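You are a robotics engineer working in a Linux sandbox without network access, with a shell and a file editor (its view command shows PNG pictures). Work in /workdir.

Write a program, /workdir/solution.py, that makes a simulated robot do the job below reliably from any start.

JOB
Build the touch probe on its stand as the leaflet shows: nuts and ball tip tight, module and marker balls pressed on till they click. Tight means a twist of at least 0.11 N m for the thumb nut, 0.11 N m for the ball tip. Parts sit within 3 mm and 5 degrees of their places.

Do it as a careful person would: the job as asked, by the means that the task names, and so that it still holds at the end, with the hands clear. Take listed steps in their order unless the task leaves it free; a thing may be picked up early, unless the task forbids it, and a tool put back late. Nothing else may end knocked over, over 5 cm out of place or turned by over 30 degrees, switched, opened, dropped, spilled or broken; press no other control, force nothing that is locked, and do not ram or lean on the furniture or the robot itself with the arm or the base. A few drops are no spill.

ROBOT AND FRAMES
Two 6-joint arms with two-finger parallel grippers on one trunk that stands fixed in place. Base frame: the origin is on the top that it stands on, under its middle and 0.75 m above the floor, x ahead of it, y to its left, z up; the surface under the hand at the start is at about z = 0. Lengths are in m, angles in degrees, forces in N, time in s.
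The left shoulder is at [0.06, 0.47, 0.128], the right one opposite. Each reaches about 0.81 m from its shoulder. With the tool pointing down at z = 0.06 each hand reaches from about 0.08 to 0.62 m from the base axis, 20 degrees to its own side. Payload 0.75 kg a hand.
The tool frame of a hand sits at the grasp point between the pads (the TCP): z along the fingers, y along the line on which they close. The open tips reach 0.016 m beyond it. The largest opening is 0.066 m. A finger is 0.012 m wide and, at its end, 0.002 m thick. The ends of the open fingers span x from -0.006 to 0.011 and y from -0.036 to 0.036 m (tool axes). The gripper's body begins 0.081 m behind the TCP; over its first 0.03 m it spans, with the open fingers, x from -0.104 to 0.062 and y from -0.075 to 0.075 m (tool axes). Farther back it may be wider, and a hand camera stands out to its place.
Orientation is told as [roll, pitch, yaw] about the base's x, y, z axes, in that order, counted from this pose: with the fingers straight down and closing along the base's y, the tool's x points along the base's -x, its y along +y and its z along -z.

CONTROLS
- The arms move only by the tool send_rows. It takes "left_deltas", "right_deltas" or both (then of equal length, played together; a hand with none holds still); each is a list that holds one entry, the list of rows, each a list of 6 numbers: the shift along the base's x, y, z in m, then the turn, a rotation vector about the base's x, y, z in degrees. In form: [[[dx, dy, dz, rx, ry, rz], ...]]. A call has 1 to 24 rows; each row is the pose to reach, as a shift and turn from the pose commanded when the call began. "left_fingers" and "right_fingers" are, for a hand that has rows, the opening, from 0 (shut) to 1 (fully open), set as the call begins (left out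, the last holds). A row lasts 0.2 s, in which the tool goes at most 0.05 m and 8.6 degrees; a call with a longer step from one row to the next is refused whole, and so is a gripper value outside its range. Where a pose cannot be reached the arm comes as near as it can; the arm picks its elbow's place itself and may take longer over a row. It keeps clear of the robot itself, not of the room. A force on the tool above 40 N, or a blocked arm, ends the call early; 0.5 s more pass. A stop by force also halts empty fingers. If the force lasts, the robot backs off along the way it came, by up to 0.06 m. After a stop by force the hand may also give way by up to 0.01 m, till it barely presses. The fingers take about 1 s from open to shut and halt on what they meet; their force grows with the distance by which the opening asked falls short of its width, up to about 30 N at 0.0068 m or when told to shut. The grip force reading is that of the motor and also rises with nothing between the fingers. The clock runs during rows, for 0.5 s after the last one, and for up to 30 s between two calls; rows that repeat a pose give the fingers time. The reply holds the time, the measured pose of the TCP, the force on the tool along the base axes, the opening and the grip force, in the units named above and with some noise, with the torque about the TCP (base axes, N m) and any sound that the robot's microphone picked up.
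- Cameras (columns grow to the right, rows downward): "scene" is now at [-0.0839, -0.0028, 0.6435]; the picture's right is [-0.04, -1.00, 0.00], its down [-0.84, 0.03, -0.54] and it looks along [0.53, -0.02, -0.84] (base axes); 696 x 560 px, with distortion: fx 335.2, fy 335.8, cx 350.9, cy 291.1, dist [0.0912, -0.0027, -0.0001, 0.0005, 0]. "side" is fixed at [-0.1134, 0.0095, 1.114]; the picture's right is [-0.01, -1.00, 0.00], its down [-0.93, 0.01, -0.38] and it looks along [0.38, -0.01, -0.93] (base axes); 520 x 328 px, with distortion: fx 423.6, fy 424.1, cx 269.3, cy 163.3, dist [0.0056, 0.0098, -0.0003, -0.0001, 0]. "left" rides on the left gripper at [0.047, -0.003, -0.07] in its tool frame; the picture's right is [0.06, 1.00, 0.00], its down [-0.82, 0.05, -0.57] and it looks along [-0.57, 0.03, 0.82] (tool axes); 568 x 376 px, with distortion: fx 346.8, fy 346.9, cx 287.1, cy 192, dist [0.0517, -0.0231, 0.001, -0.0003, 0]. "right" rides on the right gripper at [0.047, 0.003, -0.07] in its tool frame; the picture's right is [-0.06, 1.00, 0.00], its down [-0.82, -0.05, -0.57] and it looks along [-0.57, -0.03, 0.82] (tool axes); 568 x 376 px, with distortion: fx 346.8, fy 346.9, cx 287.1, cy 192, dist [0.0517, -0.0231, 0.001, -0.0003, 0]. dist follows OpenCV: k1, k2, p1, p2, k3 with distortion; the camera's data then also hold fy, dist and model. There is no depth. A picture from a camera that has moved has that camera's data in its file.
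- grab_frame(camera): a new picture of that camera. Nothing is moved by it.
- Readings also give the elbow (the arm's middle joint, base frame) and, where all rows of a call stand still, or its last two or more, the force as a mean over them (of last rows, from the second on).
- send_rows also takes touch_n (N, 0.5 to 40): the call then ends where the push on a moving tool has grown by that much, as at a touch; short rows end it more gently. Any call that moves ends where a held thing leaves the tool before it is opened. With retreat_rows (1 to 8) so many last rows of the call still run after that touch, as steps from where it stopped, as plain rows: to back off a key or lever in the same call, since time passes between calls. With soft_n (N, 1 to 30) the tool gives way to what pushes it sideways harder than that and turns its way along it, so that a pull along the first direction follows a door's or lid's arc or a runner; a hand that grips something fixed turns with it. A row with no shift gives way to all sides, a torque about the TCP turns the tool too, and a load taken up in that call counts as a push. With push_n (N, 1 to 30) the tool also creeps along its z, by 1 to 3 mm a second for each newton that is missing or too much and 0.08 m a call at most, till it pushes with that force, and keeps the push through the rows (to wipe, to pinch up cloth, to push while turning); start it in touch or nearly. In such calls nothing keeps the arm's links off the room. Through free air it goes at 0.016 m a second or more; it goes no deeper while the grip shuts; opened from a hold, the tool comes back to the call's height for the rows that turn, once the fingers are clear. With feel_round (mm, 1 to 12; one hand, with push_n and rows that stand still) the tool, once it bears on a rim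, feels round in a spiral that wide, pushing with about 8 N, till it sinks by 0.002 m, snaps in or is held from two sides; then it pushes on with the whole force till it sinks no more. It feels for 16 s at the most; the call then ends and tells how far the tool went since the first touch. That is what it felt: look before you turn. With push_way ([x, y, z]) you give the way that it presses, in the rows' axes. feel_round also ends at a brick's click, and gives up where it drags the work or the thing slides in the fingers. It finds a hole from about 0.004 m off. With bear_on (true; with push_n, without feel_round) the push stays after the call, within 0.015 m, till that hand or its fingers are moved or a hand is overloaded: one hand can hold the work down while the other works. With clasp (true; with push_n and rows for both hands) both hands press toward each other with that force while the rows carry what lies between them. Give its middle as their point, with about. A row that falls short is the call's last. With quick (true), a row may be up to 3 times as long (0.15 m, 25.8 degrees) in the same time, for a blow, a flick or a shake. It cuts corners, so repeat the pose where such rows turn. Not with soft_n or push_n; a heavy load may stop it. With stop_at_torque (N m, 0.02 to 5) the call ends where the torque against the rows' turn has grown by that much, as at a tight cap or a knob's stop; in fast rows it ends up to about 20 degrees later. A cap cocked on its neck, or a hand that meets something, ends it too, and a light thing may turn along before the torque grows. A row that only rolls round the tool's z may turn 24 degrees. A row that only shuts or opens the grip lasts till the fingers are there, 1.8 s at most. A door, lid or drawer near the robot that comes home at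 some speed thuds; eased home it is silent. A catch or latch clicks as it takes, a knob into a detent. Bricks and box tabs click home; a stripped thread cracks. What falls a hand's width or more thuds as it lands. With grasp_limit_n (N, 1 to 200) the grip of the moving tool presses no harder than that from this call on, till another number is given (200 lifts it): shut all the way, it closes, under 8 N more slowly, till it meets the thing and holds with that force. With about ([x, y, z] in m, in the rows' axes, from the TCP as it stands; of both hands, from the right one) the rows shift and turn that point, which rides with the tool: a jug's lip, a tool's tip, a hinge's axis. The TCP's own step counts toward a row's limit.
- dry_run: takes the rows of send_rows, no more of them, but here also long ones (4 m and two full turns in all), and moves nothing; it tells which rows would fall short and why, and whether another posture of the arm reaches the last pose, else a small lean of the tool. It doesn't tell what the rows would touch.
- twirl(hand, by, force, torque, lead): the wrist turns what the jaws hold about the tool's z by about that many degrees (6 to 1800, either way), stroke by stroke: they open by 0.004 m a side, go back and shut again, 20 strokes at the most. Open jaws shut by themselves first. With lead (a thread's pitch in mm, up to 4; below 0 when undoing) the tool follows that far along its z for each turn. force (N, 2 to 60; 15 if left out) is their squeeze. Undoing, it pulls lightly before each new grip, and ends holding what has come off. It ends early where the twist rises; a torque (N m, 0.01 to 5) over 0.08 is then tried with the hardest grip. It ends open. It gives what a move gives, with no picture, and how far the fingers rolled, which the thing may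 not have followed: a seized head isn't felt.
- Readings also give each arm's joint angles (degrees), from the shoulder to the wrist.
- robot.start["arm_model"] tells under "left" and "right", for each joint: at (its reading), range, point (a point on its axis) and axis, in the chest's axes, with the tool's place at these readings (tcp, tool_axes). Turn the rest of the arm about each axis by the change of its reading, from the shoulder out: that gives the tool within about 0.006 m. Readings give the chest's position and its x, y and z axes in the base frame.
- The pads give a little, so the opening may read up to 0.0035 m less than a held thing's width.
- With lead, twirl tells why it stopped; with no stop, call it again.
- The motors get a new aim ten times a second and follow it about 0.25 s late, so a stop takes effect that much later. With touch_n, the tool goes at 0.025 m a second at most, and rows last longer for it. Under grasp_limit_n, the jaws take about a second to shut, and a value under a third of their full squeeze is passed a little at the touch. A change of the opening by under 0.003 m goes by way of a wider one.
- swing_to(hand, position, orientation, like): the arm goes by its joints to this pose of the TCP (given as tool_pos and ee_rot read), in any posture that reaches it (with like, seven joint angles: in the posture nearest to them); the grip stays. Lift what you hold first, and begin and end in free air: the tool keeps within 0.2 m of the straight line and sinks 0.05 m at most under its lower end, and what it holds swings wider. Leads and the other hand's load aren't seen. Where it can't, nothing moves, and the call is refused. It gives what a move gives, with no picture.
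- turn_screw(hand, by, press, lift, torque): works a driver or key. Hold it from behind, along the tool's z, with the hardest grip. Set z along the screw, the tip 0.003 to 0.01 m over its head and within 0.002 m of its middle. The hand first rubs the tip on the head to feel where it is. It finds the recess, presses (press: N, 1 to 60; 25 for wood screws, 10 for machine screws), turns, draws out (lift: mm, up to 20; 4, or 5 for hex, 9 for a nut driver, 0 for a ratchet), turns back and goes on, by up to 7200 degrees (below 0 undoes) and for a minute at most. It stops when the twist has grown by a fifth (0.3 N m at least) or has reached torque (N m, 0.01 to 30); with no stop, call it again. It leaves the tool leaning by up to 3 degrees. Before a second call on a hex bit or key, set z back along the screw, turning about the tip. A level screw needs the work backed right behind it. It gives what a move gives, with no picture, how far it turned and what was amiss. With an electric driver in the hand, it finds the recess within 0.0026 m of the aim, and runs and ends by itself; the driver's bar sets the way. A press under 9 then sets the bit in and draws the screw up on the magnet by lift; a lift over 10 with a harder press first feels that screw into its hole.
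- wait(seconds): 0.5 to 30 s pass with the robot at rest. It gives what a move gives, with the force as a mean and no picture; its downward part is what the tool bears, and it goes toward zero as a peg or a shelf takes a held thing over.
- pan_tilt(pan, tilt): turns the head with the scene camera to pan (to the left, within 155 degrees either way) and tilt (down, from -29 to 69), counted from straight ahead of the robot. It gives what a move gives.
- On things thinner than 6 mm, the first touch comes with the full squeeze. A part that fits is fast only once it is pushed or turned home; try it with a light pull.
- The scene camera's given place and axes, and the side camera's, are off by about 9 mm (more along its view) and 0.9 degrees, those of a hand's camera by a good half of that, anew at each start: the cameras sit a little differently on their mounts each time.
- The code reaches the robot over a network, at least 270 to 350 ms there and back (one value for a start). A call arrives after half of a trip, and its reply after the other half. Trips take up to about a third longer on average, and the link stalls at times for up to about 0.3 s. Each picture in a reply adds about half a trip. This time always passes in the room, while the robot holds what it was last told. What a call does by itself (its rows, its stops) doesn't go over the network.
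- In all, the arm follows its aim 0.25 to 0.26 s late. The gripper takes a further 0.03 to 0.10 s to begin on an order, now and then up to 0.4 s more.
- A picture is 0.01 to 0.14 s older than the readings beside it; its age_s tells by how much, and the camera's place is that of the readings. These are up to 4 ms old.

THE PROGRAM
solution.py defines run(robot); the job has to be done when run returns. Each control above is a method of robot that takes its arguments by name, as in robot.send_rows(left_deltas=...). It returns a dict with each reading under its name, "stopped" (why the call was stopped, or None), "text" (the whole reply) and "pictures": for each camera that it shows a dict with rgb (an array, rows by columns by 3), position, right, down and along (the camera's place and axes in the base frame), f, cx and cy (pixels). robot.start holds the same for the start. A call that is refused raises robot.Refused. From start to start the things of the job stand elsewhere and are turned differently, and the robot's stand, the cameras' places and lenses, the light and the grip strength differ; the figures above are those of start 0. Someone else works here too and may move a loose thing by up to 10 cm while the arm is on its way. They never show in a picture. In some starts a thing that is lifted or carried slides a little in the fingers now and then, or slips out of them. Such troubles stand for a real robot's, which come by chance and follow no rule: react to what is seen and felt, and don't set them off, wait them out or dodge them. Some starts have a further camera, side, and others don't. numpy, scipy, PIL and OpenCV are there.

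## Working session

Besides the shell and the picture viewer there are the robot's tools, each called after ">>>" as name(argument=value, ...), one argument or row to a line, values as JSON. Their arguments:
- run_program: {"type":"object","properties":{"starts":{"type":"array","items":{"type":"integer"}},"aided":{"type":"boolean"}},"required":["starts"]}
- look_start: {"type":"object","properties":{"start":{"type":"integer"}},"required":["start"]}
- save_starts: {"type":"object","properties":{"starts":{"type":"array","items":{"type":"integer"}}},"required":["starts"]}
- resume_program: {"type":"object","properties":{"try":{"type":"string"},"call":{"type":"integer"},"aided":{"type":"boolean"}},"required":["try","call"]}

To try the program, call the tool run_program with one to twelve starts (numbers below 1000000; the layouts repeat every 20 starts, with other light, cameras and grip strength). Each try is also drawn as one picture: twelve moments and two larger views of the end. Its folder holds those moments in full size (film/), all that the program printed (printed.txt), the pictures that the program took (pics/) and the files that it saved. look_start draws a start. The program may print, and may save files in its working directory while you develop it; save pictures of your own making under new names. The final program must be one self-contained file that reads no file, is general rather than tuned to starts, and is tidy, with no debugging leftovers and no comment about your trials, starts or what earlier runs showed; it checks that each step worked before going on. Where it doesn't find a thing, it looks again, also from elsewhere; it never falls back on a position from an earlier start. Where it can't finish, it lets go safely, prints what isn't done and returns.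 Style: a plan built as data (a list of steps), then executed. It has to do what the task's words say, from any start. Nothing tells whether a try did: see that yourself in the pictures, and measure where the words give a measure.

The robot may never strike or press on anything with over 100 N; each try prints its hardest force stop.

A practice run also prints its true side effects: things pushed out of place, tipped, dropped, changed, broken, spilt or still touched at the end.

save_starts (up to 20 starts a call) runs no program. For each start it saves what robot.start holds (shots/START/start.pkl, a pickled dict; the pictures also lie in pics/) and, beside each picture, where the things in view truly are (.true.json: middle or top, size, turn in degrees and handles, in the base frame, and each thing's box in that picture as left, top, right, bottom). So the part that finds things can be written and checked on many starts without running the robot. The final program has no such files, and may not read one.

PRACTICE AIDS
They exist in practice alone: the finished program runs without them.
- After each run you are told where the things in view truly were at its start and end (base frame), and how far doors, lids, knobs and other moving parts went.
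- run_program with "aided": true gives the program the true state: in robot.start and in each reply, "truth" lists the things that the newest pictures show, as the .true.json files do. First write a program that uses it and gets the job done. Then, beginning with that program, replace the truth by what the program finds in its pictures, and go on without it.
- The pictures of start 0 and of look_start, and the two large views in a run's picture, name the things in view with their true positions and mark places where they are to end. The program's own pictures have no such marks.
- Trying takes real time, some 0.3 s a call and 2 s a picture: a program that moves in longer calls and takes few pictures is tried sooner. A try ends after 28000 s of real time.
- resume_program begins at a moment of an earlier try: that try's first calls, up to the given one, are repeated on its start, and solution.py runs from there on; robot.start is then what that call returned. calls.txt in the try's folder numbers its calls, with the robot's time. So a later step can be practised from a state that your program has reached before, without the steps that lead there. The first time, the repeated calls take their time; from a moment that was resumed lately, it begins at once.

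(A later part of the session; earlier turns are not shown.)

```bash
cd /workdir && cat src/f_world.py src/g_calibrate.py src/h_survey.py
```

```text
from e_arm import *

# ---------------------------------------------------------------- the workplace

WORK_DEPTH = 195.0  # the free room behind the stand's middle; other things may stand beyond it
MAST = Kind("mast", Shape([Cone(DARK, 58, 0, 25), Cone(DARK, 25, 25, 700)]))
ARM_BASE = Kind("arm base", Shape([Cone(DARK, 108, 0, 15), Cone(DARK, 75, 15, 150)]))


def view_pose(point, yaw, lean, spot):
    """The tool pose that has a point at a spot of its frame. A lean above zero makes the camera look steeper."""
    return shift(*point) @ spun(2, yaw) @ spun(1, lean) @ DOWN @ shift(*-np.asarray(spot, float))


def in_view(distance, up=0.0):
    """The spot in the tool's frame that the hand camera sees so far off, so many degrees above its middle."""
    return np.array([47, 0, -70]) + distance * np.array([-np.sin((35 - up) * RAD), 0, np.cos((35 - up) * RAD)])


class World:
    """What stands where, and how to move among it."""

    def __init__(self, robot):
        self.robot = robot
        self.arms = [Arm(robot, side) for side in ("left", "right")]
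        self.fixtures = [Thing(MAST, np.eye(4))] + [Thing(ARM_BASE, shift(*arm.linkage.shoulder[:2]))
                                                    for arm in self.arms]
        self.stand, self.parts, self.boards = None, [], []
        self.phantoms = []  # things that weren't there on a closer look
        self.busy = set(self.arms)
        self.chance = np.random.default_rng(0)

    @property
    def assembly(self):
        return [part for part in self.parts if part.built_in]

    def whim(self, size):
        """A random amount, so that a thing tried again isn't tried in just the same way."""
        return self.chance.uniform(-size, size)

    def nearest_arm(self, point):
        return min(self.arms, key=lambda arm: norm(point - arm.linkage.shoulder))

    def floor(self, point):
        """The height of the table, board or level of the stand at a point."""
        column = point * [1, 1, 0] + np.arange(0, 65, 0.5)[:, None] * Z
        return max([0] + [column[thing.distance(column) < 0.2, 2].max(initial=0) for thing in self.boards + self.assembly
                          if max(norm((point - thing.middle)[:2]), 40) < thing.kind.shape.radius])

    def gaps(self, balls, ignore=()):
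        """The gap between a set of balls and each thing near them, the table first."""
        gaps = [(balls[:, 2] - balls[:, 3]).min()]
        for thing in self.fixtures + self.boards + self.parts:
            near = balls[norm(balls[:, :3] - thing.middle) - balls[:, 3] < thing.kind.shape.size + 20]
            if len(near) and thing not in ignore:
                gaps.append((thing.distance(near[:, :3]) - near[:, 3]).min())
        return np.array(gaps)

    def overreach(self, balls):
        """How far the balls that are low enough to meet something reach beyond the work area."""
        low = balls[balls[:, 2] - balls[:, 3] < 270]
        if self.stand is None or not len(low):
            return 0.0
        return max((low[:, 0] + low[:, 3]).max() - self.stand.pose[0, 3] - WORK_DEPTH, 0.0)

    def swept(self, arm, way, opening):
        """The balls of the hand and of its load all along a way."""
        stops = [way[0]] + [q for a, b in zip(way, way[1:])
                            for q in np.linspace(a, b, 2 + int(np.abs(b - a) @ [0.6, 0.6, 0.4, 0.3, 0.3, 0.1]))[1:]]
        balls = [arm.balls(q, opening) for q in stops]
        if arm.load:
            corners = moved(arm.grip, arm.load.kind.shape.corners[::3])
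            balls += [np.c_[moved(arm.tool(q), corners), np.zeros(len(corners))] for q in stops]
        return np.concatenate(balls)

    def travel(self, arm, pose, opening=None):
        """Takes the tool to a pose by the lowest way that is clear, after parking the other arm."""
        for other in self.busy - {arm}:
            self.park(other)
        self.busy = {arm}
        return self.fly(arm, pose, opening)

    def park(self, arm):
        x, y, _ = arm.linkage.shoulder
        self.fly(arm, shift(x + 190, y, 260) @ DOWN)
        self.busy = self.busy - {arm}

    def fly(self, arm, pose, opening=None):
        ends = [arm.q, arm.nearest(pose)]
        widest, ignore = max(arm.opening, opening or 0), [arm.load]
        at_ends = np.concatenate([self.swept(arm, [q], widest) for q in ends])
        wanted = min(18, self.gaps(at_ends, ignore).min() - 2)
        heights = [arm.linkage.frames(q)[1][2, 3] for q in ends]
        for height in [0, *np.arange(min(heights) + 40, 480, 40), 480]:
            rise, fall = ([arm.nearest(shift(z=z) @ arm.tool(q))
                           for z in np.linspace(0, max(height - start, 0), 4)[1:] if z > 0]
                          for q, start in zip(ends, heights))
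            way = [*rise, *fall[::-1], ends[1]]
            balls = self.swept(arm, [arm.q] + way, widest)
            if self.gaps(balls, ignore).min() >= wanted and self.overreach(balls) <= self.overreach(at_ends) + 8:
                break
        return arm.move(way, opening)

    def viewpoint(self, arm, point, spot, yaw, lean, opening=WIDEST):
        """The clear and reachable view of a point that is nearest to the wished yaw and lean, or None."""
        options = sorted(itertools.product(range(-180, 180, 20), range(-50, 31, 10)),
                         key=lambda option: abs(option[0]) + 2.5 * abs(option[1] - lean))
        for turned, leaned in options:
            pose = view_pose(point, yaw + turned, leaned, spot)
            q = arm.solve(pose)
            if spare_range(q) > 4:
                balls = arm.balls(q, opening)
                if self.gaps(balls).min() > 14 and self.overreach(balls) <= self.overreach(np.r_[point, 10][None]):
                    return pose
        return None
from f_world import *

# ---------------------------------------------------------------- calibration
# The arms' readings are off by some degrees, so each arm learns its errors from views of the stand.

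LIKELY_ERRORS = np.repeat([2.0, 2.0, 4.0, 0.6, 1.5, 0.3], 3)
STAND_VIEWS = (  # distance, yaw from the arm's own direction, lean
    (330, 0, 0), (250, 0, 20), (230, 60, 0), (210, 130, 10), (230, 0, -20), (200, -60, 0), (230, -130, 10), (190, 0, 10))
FINGER_EDGES = np.array([[[6.7, 0.19, 15.9], [-0.2, -0.11, 14.9]], [[8.6, 2.31, 12.9], [14.67, 16.0, -17.65]],
                         [[-2.2, -0.02, 13.2], [-14.8, 3.52, -21.2]]])


def find_stand(world):
    """Finds the stand with the head camera, which is turned elsewhere if it doesn't show it."""
    for head in (None, (0, 55), (25, 50), (-25, 50)):
        if head:
            world.robot.pan_tilt(pan=head[0], tilt=head[1])
        picture = Picture(world.robot.grab_frame(camera="scene")["pictures"]["scene"])
        guesses = itertools.product((200, 330, 460), (-195, -65, 65, 195), range(-40, 50, 10))
        best = matches(STAND, [shift(x, y) @ spun(2, yaw) for x, y, yaw in guesses], [picture], 70)[0]
        best = matches(STAND, [best.pose], [picture], 15)[0]
        if best.score > 0.4:
            world.stand = Thing(STAND, best.pose, built_in=True)
            world.parts.append(world.stand)
            return True
    return False


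def sight_stand(picture, stand, slack):
    """The stand's pose as a picture has it, searched within the slack, and the share of its edges that fits."""
    along, rolls = picture.pose[:3, 2], np.linspace(-1, 1, 7) * slack / 8
    poses = [about(stand.middle, np.r_[depth * along, roll * along]) @ stand.pose
             for roll in rolls for depth in (-slack / 4, 0, slack / 4)]
    fits = []
    for guess in matches(STAND, poses, [picture], slack)[:3]:
        for reach in (8, 4):
            motion, _, share = picture.fit([guess], doubts(15, 5), reach=reach)
            guess.pose = motion @ guess.pose
        fits.append(guess.pose)
    turned = [Thing(STAND, pose @ spun(2, yaw)) for pose in fits for yaw in range(0, 360, 90)]
    fits = [(picture.fit([thing], doubts(5, 2), reach=2.5), thing) for thing in turned]
    (motion, _, share), thing = max(fits, key=lambda fit: fit[0][2])
    return motion @ thing.pose, share


def sight_fingers(arm, pictures):
    """The camera's mount as the fingers' edges tell it, from the mean of some pictures."""
    mean = copy(pictures[0])
    mean.smooth, mean.pose = np.mean([picture.smooth for picture in pictures], 0), arm.mount
    mean.clear = np.ones_like(mean.clear)
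    edges = [line_points(*((edge + arm.opening / 2 * Y) * [1, side, 1])) for edge in FINGER_EDGES for side in (-1, 1)]
    fingers = Thing(Kind("fingers", Shape([Ball(DARK, 0.1, 0)], edges)), np.eye(4))
    motion, _, share = mean.fit([fingers], doubts(3, 0.15), reach=14, pivot=mean.eye)
    return inv(motion) @ arm.mount if share > 0.6 else None


def adjust(world, sightings, mounts):
    """Sets the arms' errors and the stand's pose so that they agree with all that was seen."""
    first = world.stand.pose

    def misses(values):
        world.stand.pose = shift(*values[:2]) @ first @ spun(2, values[2])
        for arm, errors in zip(world.arms, values[3:].reshape(2, -1)):
            arm.set_errors(errors * LIKELY_ERRORS)
        lifted = shift(z=50)
        seen = [step_between(world.stand.pose @ lifted, arm.tool(q) @ arm.mount @ pose @ lifted)
                for arm, q, pose in sightings]
        seen += [step_between(inv(mount), inv(arm.mount)) * [3, 3, 3, 1, 1, 1] for arm, mount in mounts.items()]
        return np.r_[(np.array(seen) / np.repeat([0.3, 0.12], 3)).ravel(), values[3:]]

    rough = least_squares(misses, np.zeros(39), max_nfev=8).x
    return misses(least_squares(misses, rough, loss="soft_l1", f_scale=1.5, max_nfev=12).x)


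def calibrate(world):
    """Learns each arm's errors; tells whether both arms saw the stand well enough."""
    sightings, mounts = [], {}
    for arm in world.arms:
        pictures, count = [], 0
        for distance, yaw, lean in STAND_VIEWS:
            target = world.stand.pose[:3, 3] + 30 * Z
            yaw += bearing(target - arm.linkage.shoulder)
            pose = world.viewpoint(arm, target, in_view(distance if count else 330, 3), yaw, lean)
            if pose is None:
                continue
            world.travel(arm, pose, WIDEST)
            pictures.append(arm.look())
            seen, share = sight_stand(pictures[-1], world.stand, (70, 30, 30, 16)[min(count, 3)])
            quarter = 90 * round(rotvec(inv(world.stand.pose) @ seen)[2] / 90)
            if not sightings:
                world.stand.pose, quarter = world.stand.pose @ spun(2, quarter), 0
            if share > 0.5 and not quarter:
                count += 1
                sightings.append((arm, arm.q, inv(pictures[-1].pose) @ seen))
                adjust(world, sightings, mounts)
        mount = sight_fingers(arm, pictures)
        if mount is not None:
            mounts[arm] = mount
        if count < 4:
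            return False
    adjust(world, sightings, mounts)
    return True
from g_calibrate import *

# ---------------------------------------------------------------- finding the parts

SURVEY = (  # where the left hand looks (x, y) and with which yaw; the right hand mirrors it
    (210, 50, -80), (480, 50, -50), (350, 150, -80), (500, 260, -60), (220, 260, -100), (350, 380, -80),
    (220, 480, -100), (360, 560, -80), (500, 480, -50), (500, 550, 50), (360, 480, 80), (220, 550, 90),
    (220, 320, 90), (360, 260, 70), (510, 350, 30), (490, 120, -10), (210, 90, 20))
TABLE = np.stack(np.meshgrid(np.arange(640.0, 64, -1), np.arange(680.0, -680, -1), [0.0], indexing="ij"), -1)[:, :, 0]
SIGNAL_COLOURS = {MODULE: GREEN, STEM: RED, BUSH: TEAL, NUT: BRASS}
LIKELY, SURE = 0.3, 0.5  # scores of a match that is worth a closer look, and of one that leaves no doubt


def table_map(pictures, images, height, steepness):
    """Lays images, one for each picture, on the table; the greater the steepness, the more steep views count."""
    total, weight = 0, np.zeros(TABLE.shape[:2], np.float32)
    coarse = cv2.resize(TABLE, None, fx=0.125, fy=0.125, interpolation=cv2.INTER_AREA) + height * Z
    for picture, image in zip(pictures, images):
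        share = ((picture.eye[2] - height) / norm(coarse - picture.eye)) ** steepness
        pixels, share = (cv2.resize(layer.astype(np.float32), weight.shape[::-1])
                         for layer in (picture.pixels(coarse), share))
        share *= cv2.remap(picture.clear, pixels, None, cv2.INTER_NEAREST)
        laid = cv2.remap(image, pixels, None, cv2.INTER_LINEAR, borderMode=cv2.BORDER_REPLICATE)
        total, weight = total + np.atleast_3d(laid) * share[..., None], weight + share
    return total / (weight[..., None] + 1e-30), weight > 1e-9


def overview(pictures):
    """A picture of the table as from far above, put together from the given ones."""
    image, seen = table_map(pictures, [picture.smooth for picture in pictures], 8, 20)
    picture = Picture(dict(rgb=image.clip(0, 255), f=10000, cx=0, cy=0), frame(TABLE[0, 0] + 10008 * Z, -Z, -Y))
    picture.smooth, picture.clear = image, cv2.erode(seen.astype(np.uint8), np.ones((5, 5), np.uint8))
    return picture


def oddness(picture):
    """How much each pixel differs from its surroundings."""
    small = cv2.resize(picture.smooth.clip(0, 255).astype(np.uint8), None, fx=0.25, fy=0.25)
    usual = cv2.resize(cv2.medianBlur(small, 13), picture.clear.shape[::-1])
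    return np.minimum(np.abs(picture.smooth - usual).max(2), 60) / 60


def peaks(response, least, count):
    """The places on the table where a response is greatest."""
    response = cv2.GaussianBlur(response.astype(np.float32), (0, 0), 4)
    rows, columns = np.nonzero((response >= cv2.dilate(response, np.ones((15, 15), np.uint8))) & (response > least))
    return TABLE[rows, columns][np.argsort(-response[rows, columns])[:count]]


def resting_poses(world, kind, point, tilts=None, step=20):
    """Poses in which a kind of thing may rest, with its middle over a point."""
    poses = []
    for lean in tilts or kind.rests:
        if lean % 180:
            turns = [spun(2, yaw) @ spun(1, lean) @ spun(2, spin)
                     for yaw in range(0, 180 if kind.reversible and lean == 90 else 360, step)
                     for spin in range(0, kind.period or 1, 90 if kind.period == 180 else 20)]
        else:
            turns = [spun(2, yaw) @ spun(1, lean)
                     for yaw in np.arange(0, kind.period or 1, min(15, 300 / kind.shape.radius))]
        for rotation in turns:
            thing = Thing(kind, rotation)
            poses.append(shift(*(point - thing.middle)[:2], world.floor(point) - thing.bottom) @ rotation)
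    return poses


def best_views(world, pictures, point, size, count=3):
    """The pictures that show a place best: near, whole, and from different sides."""
    around = point + size * np.r_[heading(np.arange(0, 360, 60)), [Z]] + 12 * Z
    shown = {picture: picture.shows(around, [world.stand]).mean() for picture in pictures}
    chosen = []
    for _ in range(count):
        def merit(picture):
            apart = min([angle_between(picture.eye - point, other.eye - point) for other in chosen] + [35])
            return shown[picture] ** 3 * (apart + 8) * (min(angle_between(picture.eye - point, Z), 30) + 25) \
                * picture.scale(point) ** 1.5
        left = [picture for picture in pictures if picture not in chosen and shown[picture] > 0.6]
        chosen += sorted(left, key=merit)[-1:]
    return chosen


def overlaps(thing, others):
    core = moved(thing.pose, 0.5 * (thing.kind.shape.corners[::4] + thing.kind.shape.middle))
    return any(other.distance(core + (other.middle - thing.middle).clip(-12, 12) * Z).min() < 0 for other in others)


def large_things(world, above, kind):
    """The best match for a large, flat kind of thing in each stretch of the table."""
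    return [matches(kind, resting_poses(world, kind, np.array([340, y, 0]), [0])[::1 + 5 * (kind in (RING, PLATE))],
                    [above], 270 - 0.75 * kind.shape.radius)[0] for y in range(-440, 441, 220)]


def find_boards(world, pictures, above):
    for board in sorted(large_things(world, above, BOARD), key=lambda board: -board.score):
        if board.score > 0.42 and not overlaps(board, world.boards):
            board.pose = above.fit([board], np.diag([9, 9, 1e-4, 1e-4, 1e-4, 4]))[0] @ board.pose
            turns = [board.pose @ spun(2, yaw) for yaw in range(0, 360, 90)]
            near = best_views(world, pictures, board.middle, 90, 4) or [above]
            world.fixtures.append(max((matches(kind, turns, near, 3, play=0.8)[0] for kind in PEGS),
                                      key=lambda pegs: pegs.score))
            world.boards.append(board)


def find_parts(world, pictures, above):
    """Adds to the world those parts that it lacks and the pictures show."""
    def lacking(kind):
        return KIT[kind] - sum(part.kind is kind for part in world.parts)

    def places(kind):
        if kind.shape.radius > 30:
            return [thing.middle * [1, 1, 0] for thing in large_things(world, above, kind)]
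        if kind in SIGNAL_COLOURS:
            layer = above.layers[SIGNAL_COLOURS[kind] + 2].astype(np.float32)
            points = peaks(layer - cv2.morphologyEx(layer, cv2.MORPH_OPEN, np.ones((41, 41))), 30, 16)
        else:
            points = peaks(odd, 0.15, 200)
        return [point for point in points
                if min(thing.distance(point + 10 * Z) for thing in world.parts + world.fixtures) > 3]

    def recognise(kind, point, tilts):
        views = best_views(world, pictures, point, 0.8 * kind.shape.radius, 4)
        if len(views) < 2:
            return []
        return matches(kind, resting_poses(world, kind, point, tilts), views, min(0.8 * kind.shape.size, 20),
                       (-8, -4, 0, 4, 8), [world.stand], play=0.8)[:1]

    odd, spare = table_map(pictures, [oddness(picture) for picture in pictures], 13, 2)[0], []
    for tilts, least in (([0], SURE), (None, LIKELY)):
        for kinds in ((RING, PLATE, STAR), SIGNAL_COLOURS, (TIP, CELL, MARKER)):
            found = [thing for kind in kinds if lacking(kind)
                     for point in places(kind) for thing in recognise(kind, point, tilts)]
            for thing, phantom in itertools.product(found, world.phantoms):
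                if thing.kind is phantom.kind and norm(thing.middle - phantom.middle) < 20:
                    thing.score *= 0.8
            for thing in sorted(found, key=lambda thing: -thing.score):
                if thing.score > least and not overlaps(thing, world.parts + spare):
                    (world.parts if lacking(thing.kind) else spare).append(thing)


def survey(world):
    """Looks over the whole table with both hands and finds the loose parts anew."""
    pictures = []
    for arm in sorted(world.arms, key=lambda arm: arm not in world.busy):
        side = np.sign(arm.linkage.shoulder[1])
        for x, y, yaw in SURVEY:
            pose = world.viewpoint(arm, np.array([x, side * y, 0]), in_view(300, 3), side * yaw + world.whim(25), 10)
            if pose is not None:
                world.travel(arm, pose, WIDEST)
                pictures.append(arm.look())
    above = overview(pictures)
    if not world.boards:
        find_boards(world, pictures, above)
    world.parts = [part for part in world.parts if part.built_in]
    find_parts(world, pictures, above)
```

```bash
cd /workdir && cat src/i_inspect.py src/j_grasp.py src/k_place.py
```

```text
from h_survey import *

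# ---------------------------------------------------------------- looking closely


def leaning_poses(world, kind, point):
    """Poses in which a kind of thing may lean on a board's edge, with its middle over a point."""
    poses = []
    for board, side in itertools.product(world.boards, (X, Y, -X, -Y)):
        outward = board.pose[:3, :3] @ side
        beyond = (point - board.middle) @ outward - BOARD.shape.corners[:, 0].max()
        if abs(beyond) < kind.shape.radius + 4 and board.distance(point) < kind.shape.radius + 6:
            poses += [about(point + 6 * Z, np.r_[0, 0, 3 - world.floor(point) * 0.7, lean * np.cross(Z, outward)]) @ pose
                      for lean in ((8,) if kind.shape.radius > 30 else (14, 26, 38))
                      for pose in resting_poses(world, kind, point, [0])]
    return poses


def track(thing, picture, doubt, others, reach):
    """Fits a thing's pose to one more picture; returns the doubt left and the share of its edges that fits."""
    others = [other for other in others if other is not thing]
    thing.pose = matches(thing.kind, [thing.pose], [picture], reach, others=others)[0].pose
    doubt = doubt + doubts(1.5, 0.1)
    motion, doubt, share = picture.fit([thing], doubt, others, reach=4 + thing.kind.shape.size / 15)
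    thing.pose = motion @ thing.pose
    thing.score = picture.scores(thing, np.zeros((1, 3)), others)[0]
    return doubt, share


def judge(world, part, pictures):
    """The likeliest pose of a part in some close pictures."""
    kind, point = part.kind, part.middle * [1, 1, 0]
    others = [other for other in world.parts if other is not part and norm(other.middle - part.middle) < 150]
    leaning = leaning_poses(world, kind, point)
    families = [(resting_poses(world, kind, point, [lean], 12), 8 if lean else 3 if leaning else 0.4, 1 if lean else 1.15)
                for lean in kind.rests] + [(leaning, 8, 1.05)] * bool(leaning)
    verdicts = []
    for poses, lean_doubt, favour in families:
        for guess in matches(kind, poses, pictures, 9, (-8, -4, 0, 4, 8), others, play=0.6)[:3]:
            doubt, scores = doubts(1.5, lean_doubt, 8), []
            for picture in 2 * pictures:
                doubt, share = track(guess, picture, doubt, others, 2.5)
                scores.append(guess.score)
            guess.score = np.mean(scores[len(pictures):])
            verdicts.append((favour * guess.score, guess))
    return max(verdicts, key=lambda verdict: verdict[0])[1]


def inspect(world, arm, part, yaw):
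    """Looks closely at a loose part from two sides and notes its pose; forgets it if it isn't there."""
    pictures = []
    for turned in (70, 0, -70, 140):
        spot = in_view(135 + 2 * part.kind.shape.size, 3)
        pose = world.viewpoint(arm, part.middle, spot, yaw + turned + world.whim(10), 0)
        if pose is not None and len(pictures) < 2 and all(
                angle_between(moved(pose, arm.mount[:3, 3]) - part.middle, picture.eye - part.middle) > 20
                for picture in pictures):
            world.travel(arm, pose, WIDEST)
            pictures.append(arm.look())
    verdict = judge(world, part, pictures) if pictures else part
    if verdict.score < LIKELY + 0.05:
        world.parts.remove(part)
        world.phantoms.append(part)
        return False
    part.pose, part.score = verdict.pose, verdict.score
    return True


def look_around(world, arm, point):
    """Looks for missing parts round a point."""
    pictures = []
    for turned in (100, 35, -35, -100):
        yaw = bearing(point - arm.linkage.shoulder) + turned + world.whim(15)
        pose = world.viewpoint(arm, point * [1, 1, 0], in_view(320, 3), yaw, 10)
        if pose is not None:
            world.travel(arm, pose, WIDEST)
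            pictures.append(arm.look())
    if pictures:
        find_parts(world, pictures, overview(pictures))
from i_inspect import *

# ---------------------------------------------------------------- picking up

PAD = np.array([2.5, 0, 12])  # the spot between the fingertips that takes hold
HOVER = 40.0
Grasp = namedtuple("Grasp", "cost grip width arm opening goal", defaults=[None] * 5)
COST = attrgetter("cost")


def awkwardness(world, arm, pose, opening, part, lift=HOVER):
    """How ill a tool pose suits the arm and the things round it."""
    if pose[2, 2] > -0.5:
        return np.inf
    q, raised = arm.solve(pose), arm.solve(shift(z=lift) @ pose)
    spare = min(spare_range(q), spare_range(raised))
    if spare < 0:
        return np.inf
    balls = arm.balls(q, opening)
    if (balls[:, 2] - balls[:, 3]).min() < -2:
        return np.inf
    gaps = world.gaps(balls, [part])
    return (3 * np.exp(-spare / 10) + np.sum(3 * np.exp(-gaps.clip(-8) / 1.5) + 0.5 * np.exp(-gaps.clip(0) / 8))
            + world.overreach(balls) / 8 + norm(pose[:3, 3] - arm.linkage.shoulder) / 300 + abs(q[5]) / 400)


@lru_cache(maxsize=None)
def symmetries(kind):
    """The turns after which a kind of part looks the same."""
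    spins = [spun(2, angle) for angle in range(0, 360, kind.period or 15)]
    flip = about(kind.shape.middle, np.r_[0, 0, 0, 180 * Y])
    return spins + [flip @ spin for spin in spins] * kind.reversible


def grips(kind, leans):
    """Ways to hold a kind of part, with the hand leaning from its axis by each of some angles."""
    return [Grasp(abs(wrap(lean, 180)) / 15 + rank,
                  inv(view_pose(hold.spot if abs(lean) < 90 else kind.shape.middle, hold.direction + side, lean, PAD)),
                  hold.width)
            for lean in leans for rank, hold in enumerate(kind.holds) for side in (-90, 90)[:1 + (kind.period == 120)]]


def best_put(world, part, grasp, goals, lift):
    """Completes a grasp with the easiest way to put the part at one of the goals."""
    cost, goal = min(((cost + awkwardness(world, grasp.arm, goal @ turned @ inv(grasp.grip), grasp.width + 6, part, lift),
                       goal @ turned) for cost, goal in goals for turned in symmetries(part.kind)),
                     key=lambda put: put[0])
    return grasp._replace(cost=grasp.cost + cost, goal=goal)


def plan_grasp(world, arms, part, leans, goals, lift):
    """The best way to take a part to one of the goals, each of which comes with a cost."""
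    kind, best = part.kind, Grasp(np.inf)
    if not kind.period:
        part.pose = frame(part.pose[:3, 3], part.pose[:3, 2], Z if 3 < tilt(part.pose) < 177 else X)

    def take(arm, grasp, turned, room):
        grip, opening = grasp.grip @ turned, grasp.width + room
        cost = grasp.cost + (room < 10) * 1.5 + awkwardness(world, arm, part.pose @ inv(grip), opening, part)
        return Grasp(cost, grip, grasp.width, arm, opening)

    takes = [min((take(arm, grasp, turned, room) for turned in symmetries(kind) for room in (14, 7)), key=COST)
             for arm in arms for grasp in grips(kind, leans)]
    for grasp in sorted(takes, key=COST):
        if grasp.cost + 1.5 < best.cost:
            best = min(best, best_put(world, part, grasp, goals, lift), key=COST)
    return best


def holding(arm):
    return arm.load is not None and arm.opening > 3


def pick_up(world, part, grasp):
    """Takes a part and lifts it clear; tells whether the hand has it."""
    arm = grasp.arm
    hover = part.pose @ inv(grasp.grip) @ shift(z=-HOVER)
    world.travel(arm, shift(z=15) @ hover, max(grasp.opening, 44))
    arm.land(hover)
    seen = Thing(part.kind, part.pose)
    _, share = track(seen, arm.look(), doubts(1, 0.5, 1), [other for other in world.parts if other is not part], 5)
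    if share < 0.45 or seen.score < LIKELY - 0.1:
        return False
    part.pose = seen.pose
    pose = part.pose @ inv(grasp.grip)
    arm.land(shift(z=15) @ pose, grasp.opening)
    if any(norm(arm.land(pose) * [1, 1, 0.7]) < allowed for allowed in (1.1, 1.4, 2, 3)):
        arm.set_fingers(0)
        if -5 < arm.opening - grasp.width < 3.5:
            arm.load, arm.grip = part, inv(arm.pose) @ part.pose
            arm.grip[1, 3] = grasp.grip[1, 3]
            tops = [other.top for other in world.assembly if norm((other.middle - part.middle)[:2]) < 45]
            arm.back_off((35 + max([part.bottom] + tops) - part.bottom) * Z)
    if not holding(arm):
        let_go(arm, grasp.opening)
    return holding(arm)


def let_go(arm, opening):
    """Opens the hand and draws it back."""
    arm.load = None
    arm.set_fingers(opening)
    arm.back_off(HOVER * unit(Z - arm.pose[:3, 2]))
from j_grasp import *

# ---------------------------------------------------------------- putting in place

CLEARANCE = 22.0  # the height over its entry from which a part is lined up


def load_pose(arm):
    arm.load.pose = arm.pose @ arm.grip
    return arm.load.pose


def carrying(arm, goal, height):
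    """The tool pose that has the held part at a height over a goal."""
    return shift(z=height) @ goal @ inv(arm.grip)


def sight_load(arm, picture):
    """Measures how the part sits in the hand; returns the share of its edges that fits."""
    axes = np.kron(np.eye(2), arm.pose[:3, :3])
    pad = moved(arm.pose, PAD)
    fits = []
    for lean, slide in itertools.product((0, -10, 10, -22, 22), (0, -3, 3)):
        guess = Thing(arm.load.kind, about(pad, axes @ [slide, 0, slide / 2, 0, lean, 0]) @ load_pose(arm))
        doubt = axes @ np.diag(np.square([1.2, 0.4, 1.2, 0.5, 4 if lean else 1, 1])) @ axes.T
        motion, _, share = picture.fit([guess], doubt, reach=8, pivot=pad)
        fits.append((share - 0.02 * abs(lean) ** 0.5 - 0.02 * bool(slide), motion @ guess.pose))
    share, pose = max(fits, key=lambda fit: fit[0])
    if share > 0.35:
        arm.grip = inv(arm.pose) @ pose
    load_pose(arm)
    return share


def sight_assembly(world, picture, pivot, others=()):
    """Shifts and turns the stand, with all that is on it, to where the picture has it."""
    fits = [picture.fit(world.assembly, doubts(slack * np.array([1, 1, 0.7 / slack]), 0.1, 0.5 * slack), others, reach, pivot)
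            for slack, reach in ((1, 5), (3, 14), (6, 28))]
    most = max(share for _, _, share in fits)
    motion, _, share = next(fit for fit in fits if fit[2] > most - 0.06)
    if share > 0.42:
        level = about(pivot, np.r_[moved(motion, pivot) - pivot, rotvec(motion) * Z])
        for part in world.assembly:
            part.pose = level @ part.pose
    return share


def height_over(arm, goal):
    return moved(load_pose(arm), arm.load.kind.shape.middle)[2] - moved(goal, arm.load.kind.shape.middle)[2]


def sink(arm, goal, height):
    """Lowers the held part till it is at a height over its goal or bears on something; returns its height."""
    for _ in range(14):
        above = height_over(arm, goal)
        if above < height or arm.push > TOUCH or not holding(arm):
            break
        arm.lower(np.clip(0.8 * (above - height) - 4, 2.2, 15))
    return height_over(arm, goal)


def free_places(world, part, tilts):
    """Poses, each with a cost, in which to set a part down on a level spot with room round it."""
    shape, others = part.kind.shape, [thing for thing in world.parts + world.fixtures if thing is not part]
    spots = np.array(list(itertools.product(range(130, 400, 20), range(-380, 381, 20), [0]))) + world.whim(10) * Y
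    bother = norm(spots - part.middle) / 300
    bother += (shape.size + 60 - np.min([other.distance(spots + 12 * Z) for other in others], 0)).clip(0) / 8
    for thing in (part, world.stand):
        bother += (np.abs(norm(spots - world.nearest_arm(thing.middle).linkage.shoulder) - 400) - 60).clip(0) / 30
    for board in world.boards:
        inside = np.abs(moved(inv(board.pose), spots)[:, :2]).max(1) - BOARD.shape.corners[:, 0].max()
        bother += 10 * (np.abs(inside) < shape.radius + 15)
    return [(bother[i] + abs(wrap(lean, 90)) / 6, pose) for i in np.argsort(bother)[[0, 6]] for lean in tilts
            for pose in resting_poses(world, part.kind, spots[i], [lean], 30)[::1 + 4 * (shape.radius > 30)]]


def set_down(world, arm, goal):
    """Sets the held part down on the table."""
    part = arm.load
    world.travel(arm, carrying(arm, goal, 35))
    arm.land(carrying(arm, goal, 20))
    if holding(arm):
        if sight_load(arm, arm.look()) > 0.35:
            arm.land(carrying(arm, goal, 5))
        sink(arm, goal, -2)
        part.pose = load_pose(arm)
    let_go(arm, arm.opening + 16)


def put_aside(world, arm):
    """Sets the held part down wherever there is room, upright if that can be done."""
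    grasp = Grasp(0, arm.grip, arm.opening, arm)
    goals = free_places(world, arm.load, (0, 12, 30, 90))
    set_down(world, arm, best_put(world, arm.load, grasp, [(cost + tilt(goal) / 15, goal) for cost, goal in goals], HOVER).goal)


def line_up(world, arm, step, seat):
    """Holds the part over its seat and measures where both are; tells whether it can go in from there."""
    arm.land(carrying(arm, world.stand.pose @ seat, step.entry + CLEARANCE))
    if not holding(arm):
        return False
    picture = arm.look()
    if sight_load(arm, picture) < 0.35:
        return False
    sight_assembly(world, picture, moved(world.stand.pose, step.seat[:3, 3] + step.entry * Z), [arm.load])
    goal = world.stand.pose @ seat
    if awkwardness(world, arm, carrying(arm, goal, step.rest), arm.opening, arm.load, step.entry - step.rest) > 30:
        return False
    arm.land(carrying(arm, goal, step.entry + 7))
    return holding(arm)


def click_home(arm, foot):
    """Presses the held part down ever harder; tells whether it clicked."""
    clicked = False
    for _ in range(8):
        arm.press(foot, 3.5)
        clicked = any(sound in str(arm.reply.get("heard")) for sound in ("snap", "click"))
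        if clicked or arm.push > 23 or arm.reply["stopped"]:
            break
    arm.relax()
    return clicked


def insert(world, arm, step, seat):
    """Lowers the held part into its seat on the stand, in some tries; tells whether it went in."""
    world.travel(arm, carrying(arm, world.stand.pose @ seat, step.entry + CLEARANCE + 12))
    inside = max(step.entry - 4, (step.entry + step.rest) / 2 + 0.7)
    for attempt in range(9):
        if not holding(arm) or ((attempt % 3 == 0 or step.clicks) and not line_up(world, arm, step, seat)):
            return False
        goal = shift(*(0.6 * heading(137.5 * attempt) * max(attempt - 1, 0) ** 0.5)) @ world.stand.pose @ seat
        arm.land(carrying(arm, goal, step.entry - 4), free=False)
        if sink(arm, goal, inside - 2) < inside or step.clicks:
            sink(arm, goal, step.rest - 3)
            if not step.clicks or click_home(arm, arm.grip[:3, 3]):
                return holding(arm)
    return False
```

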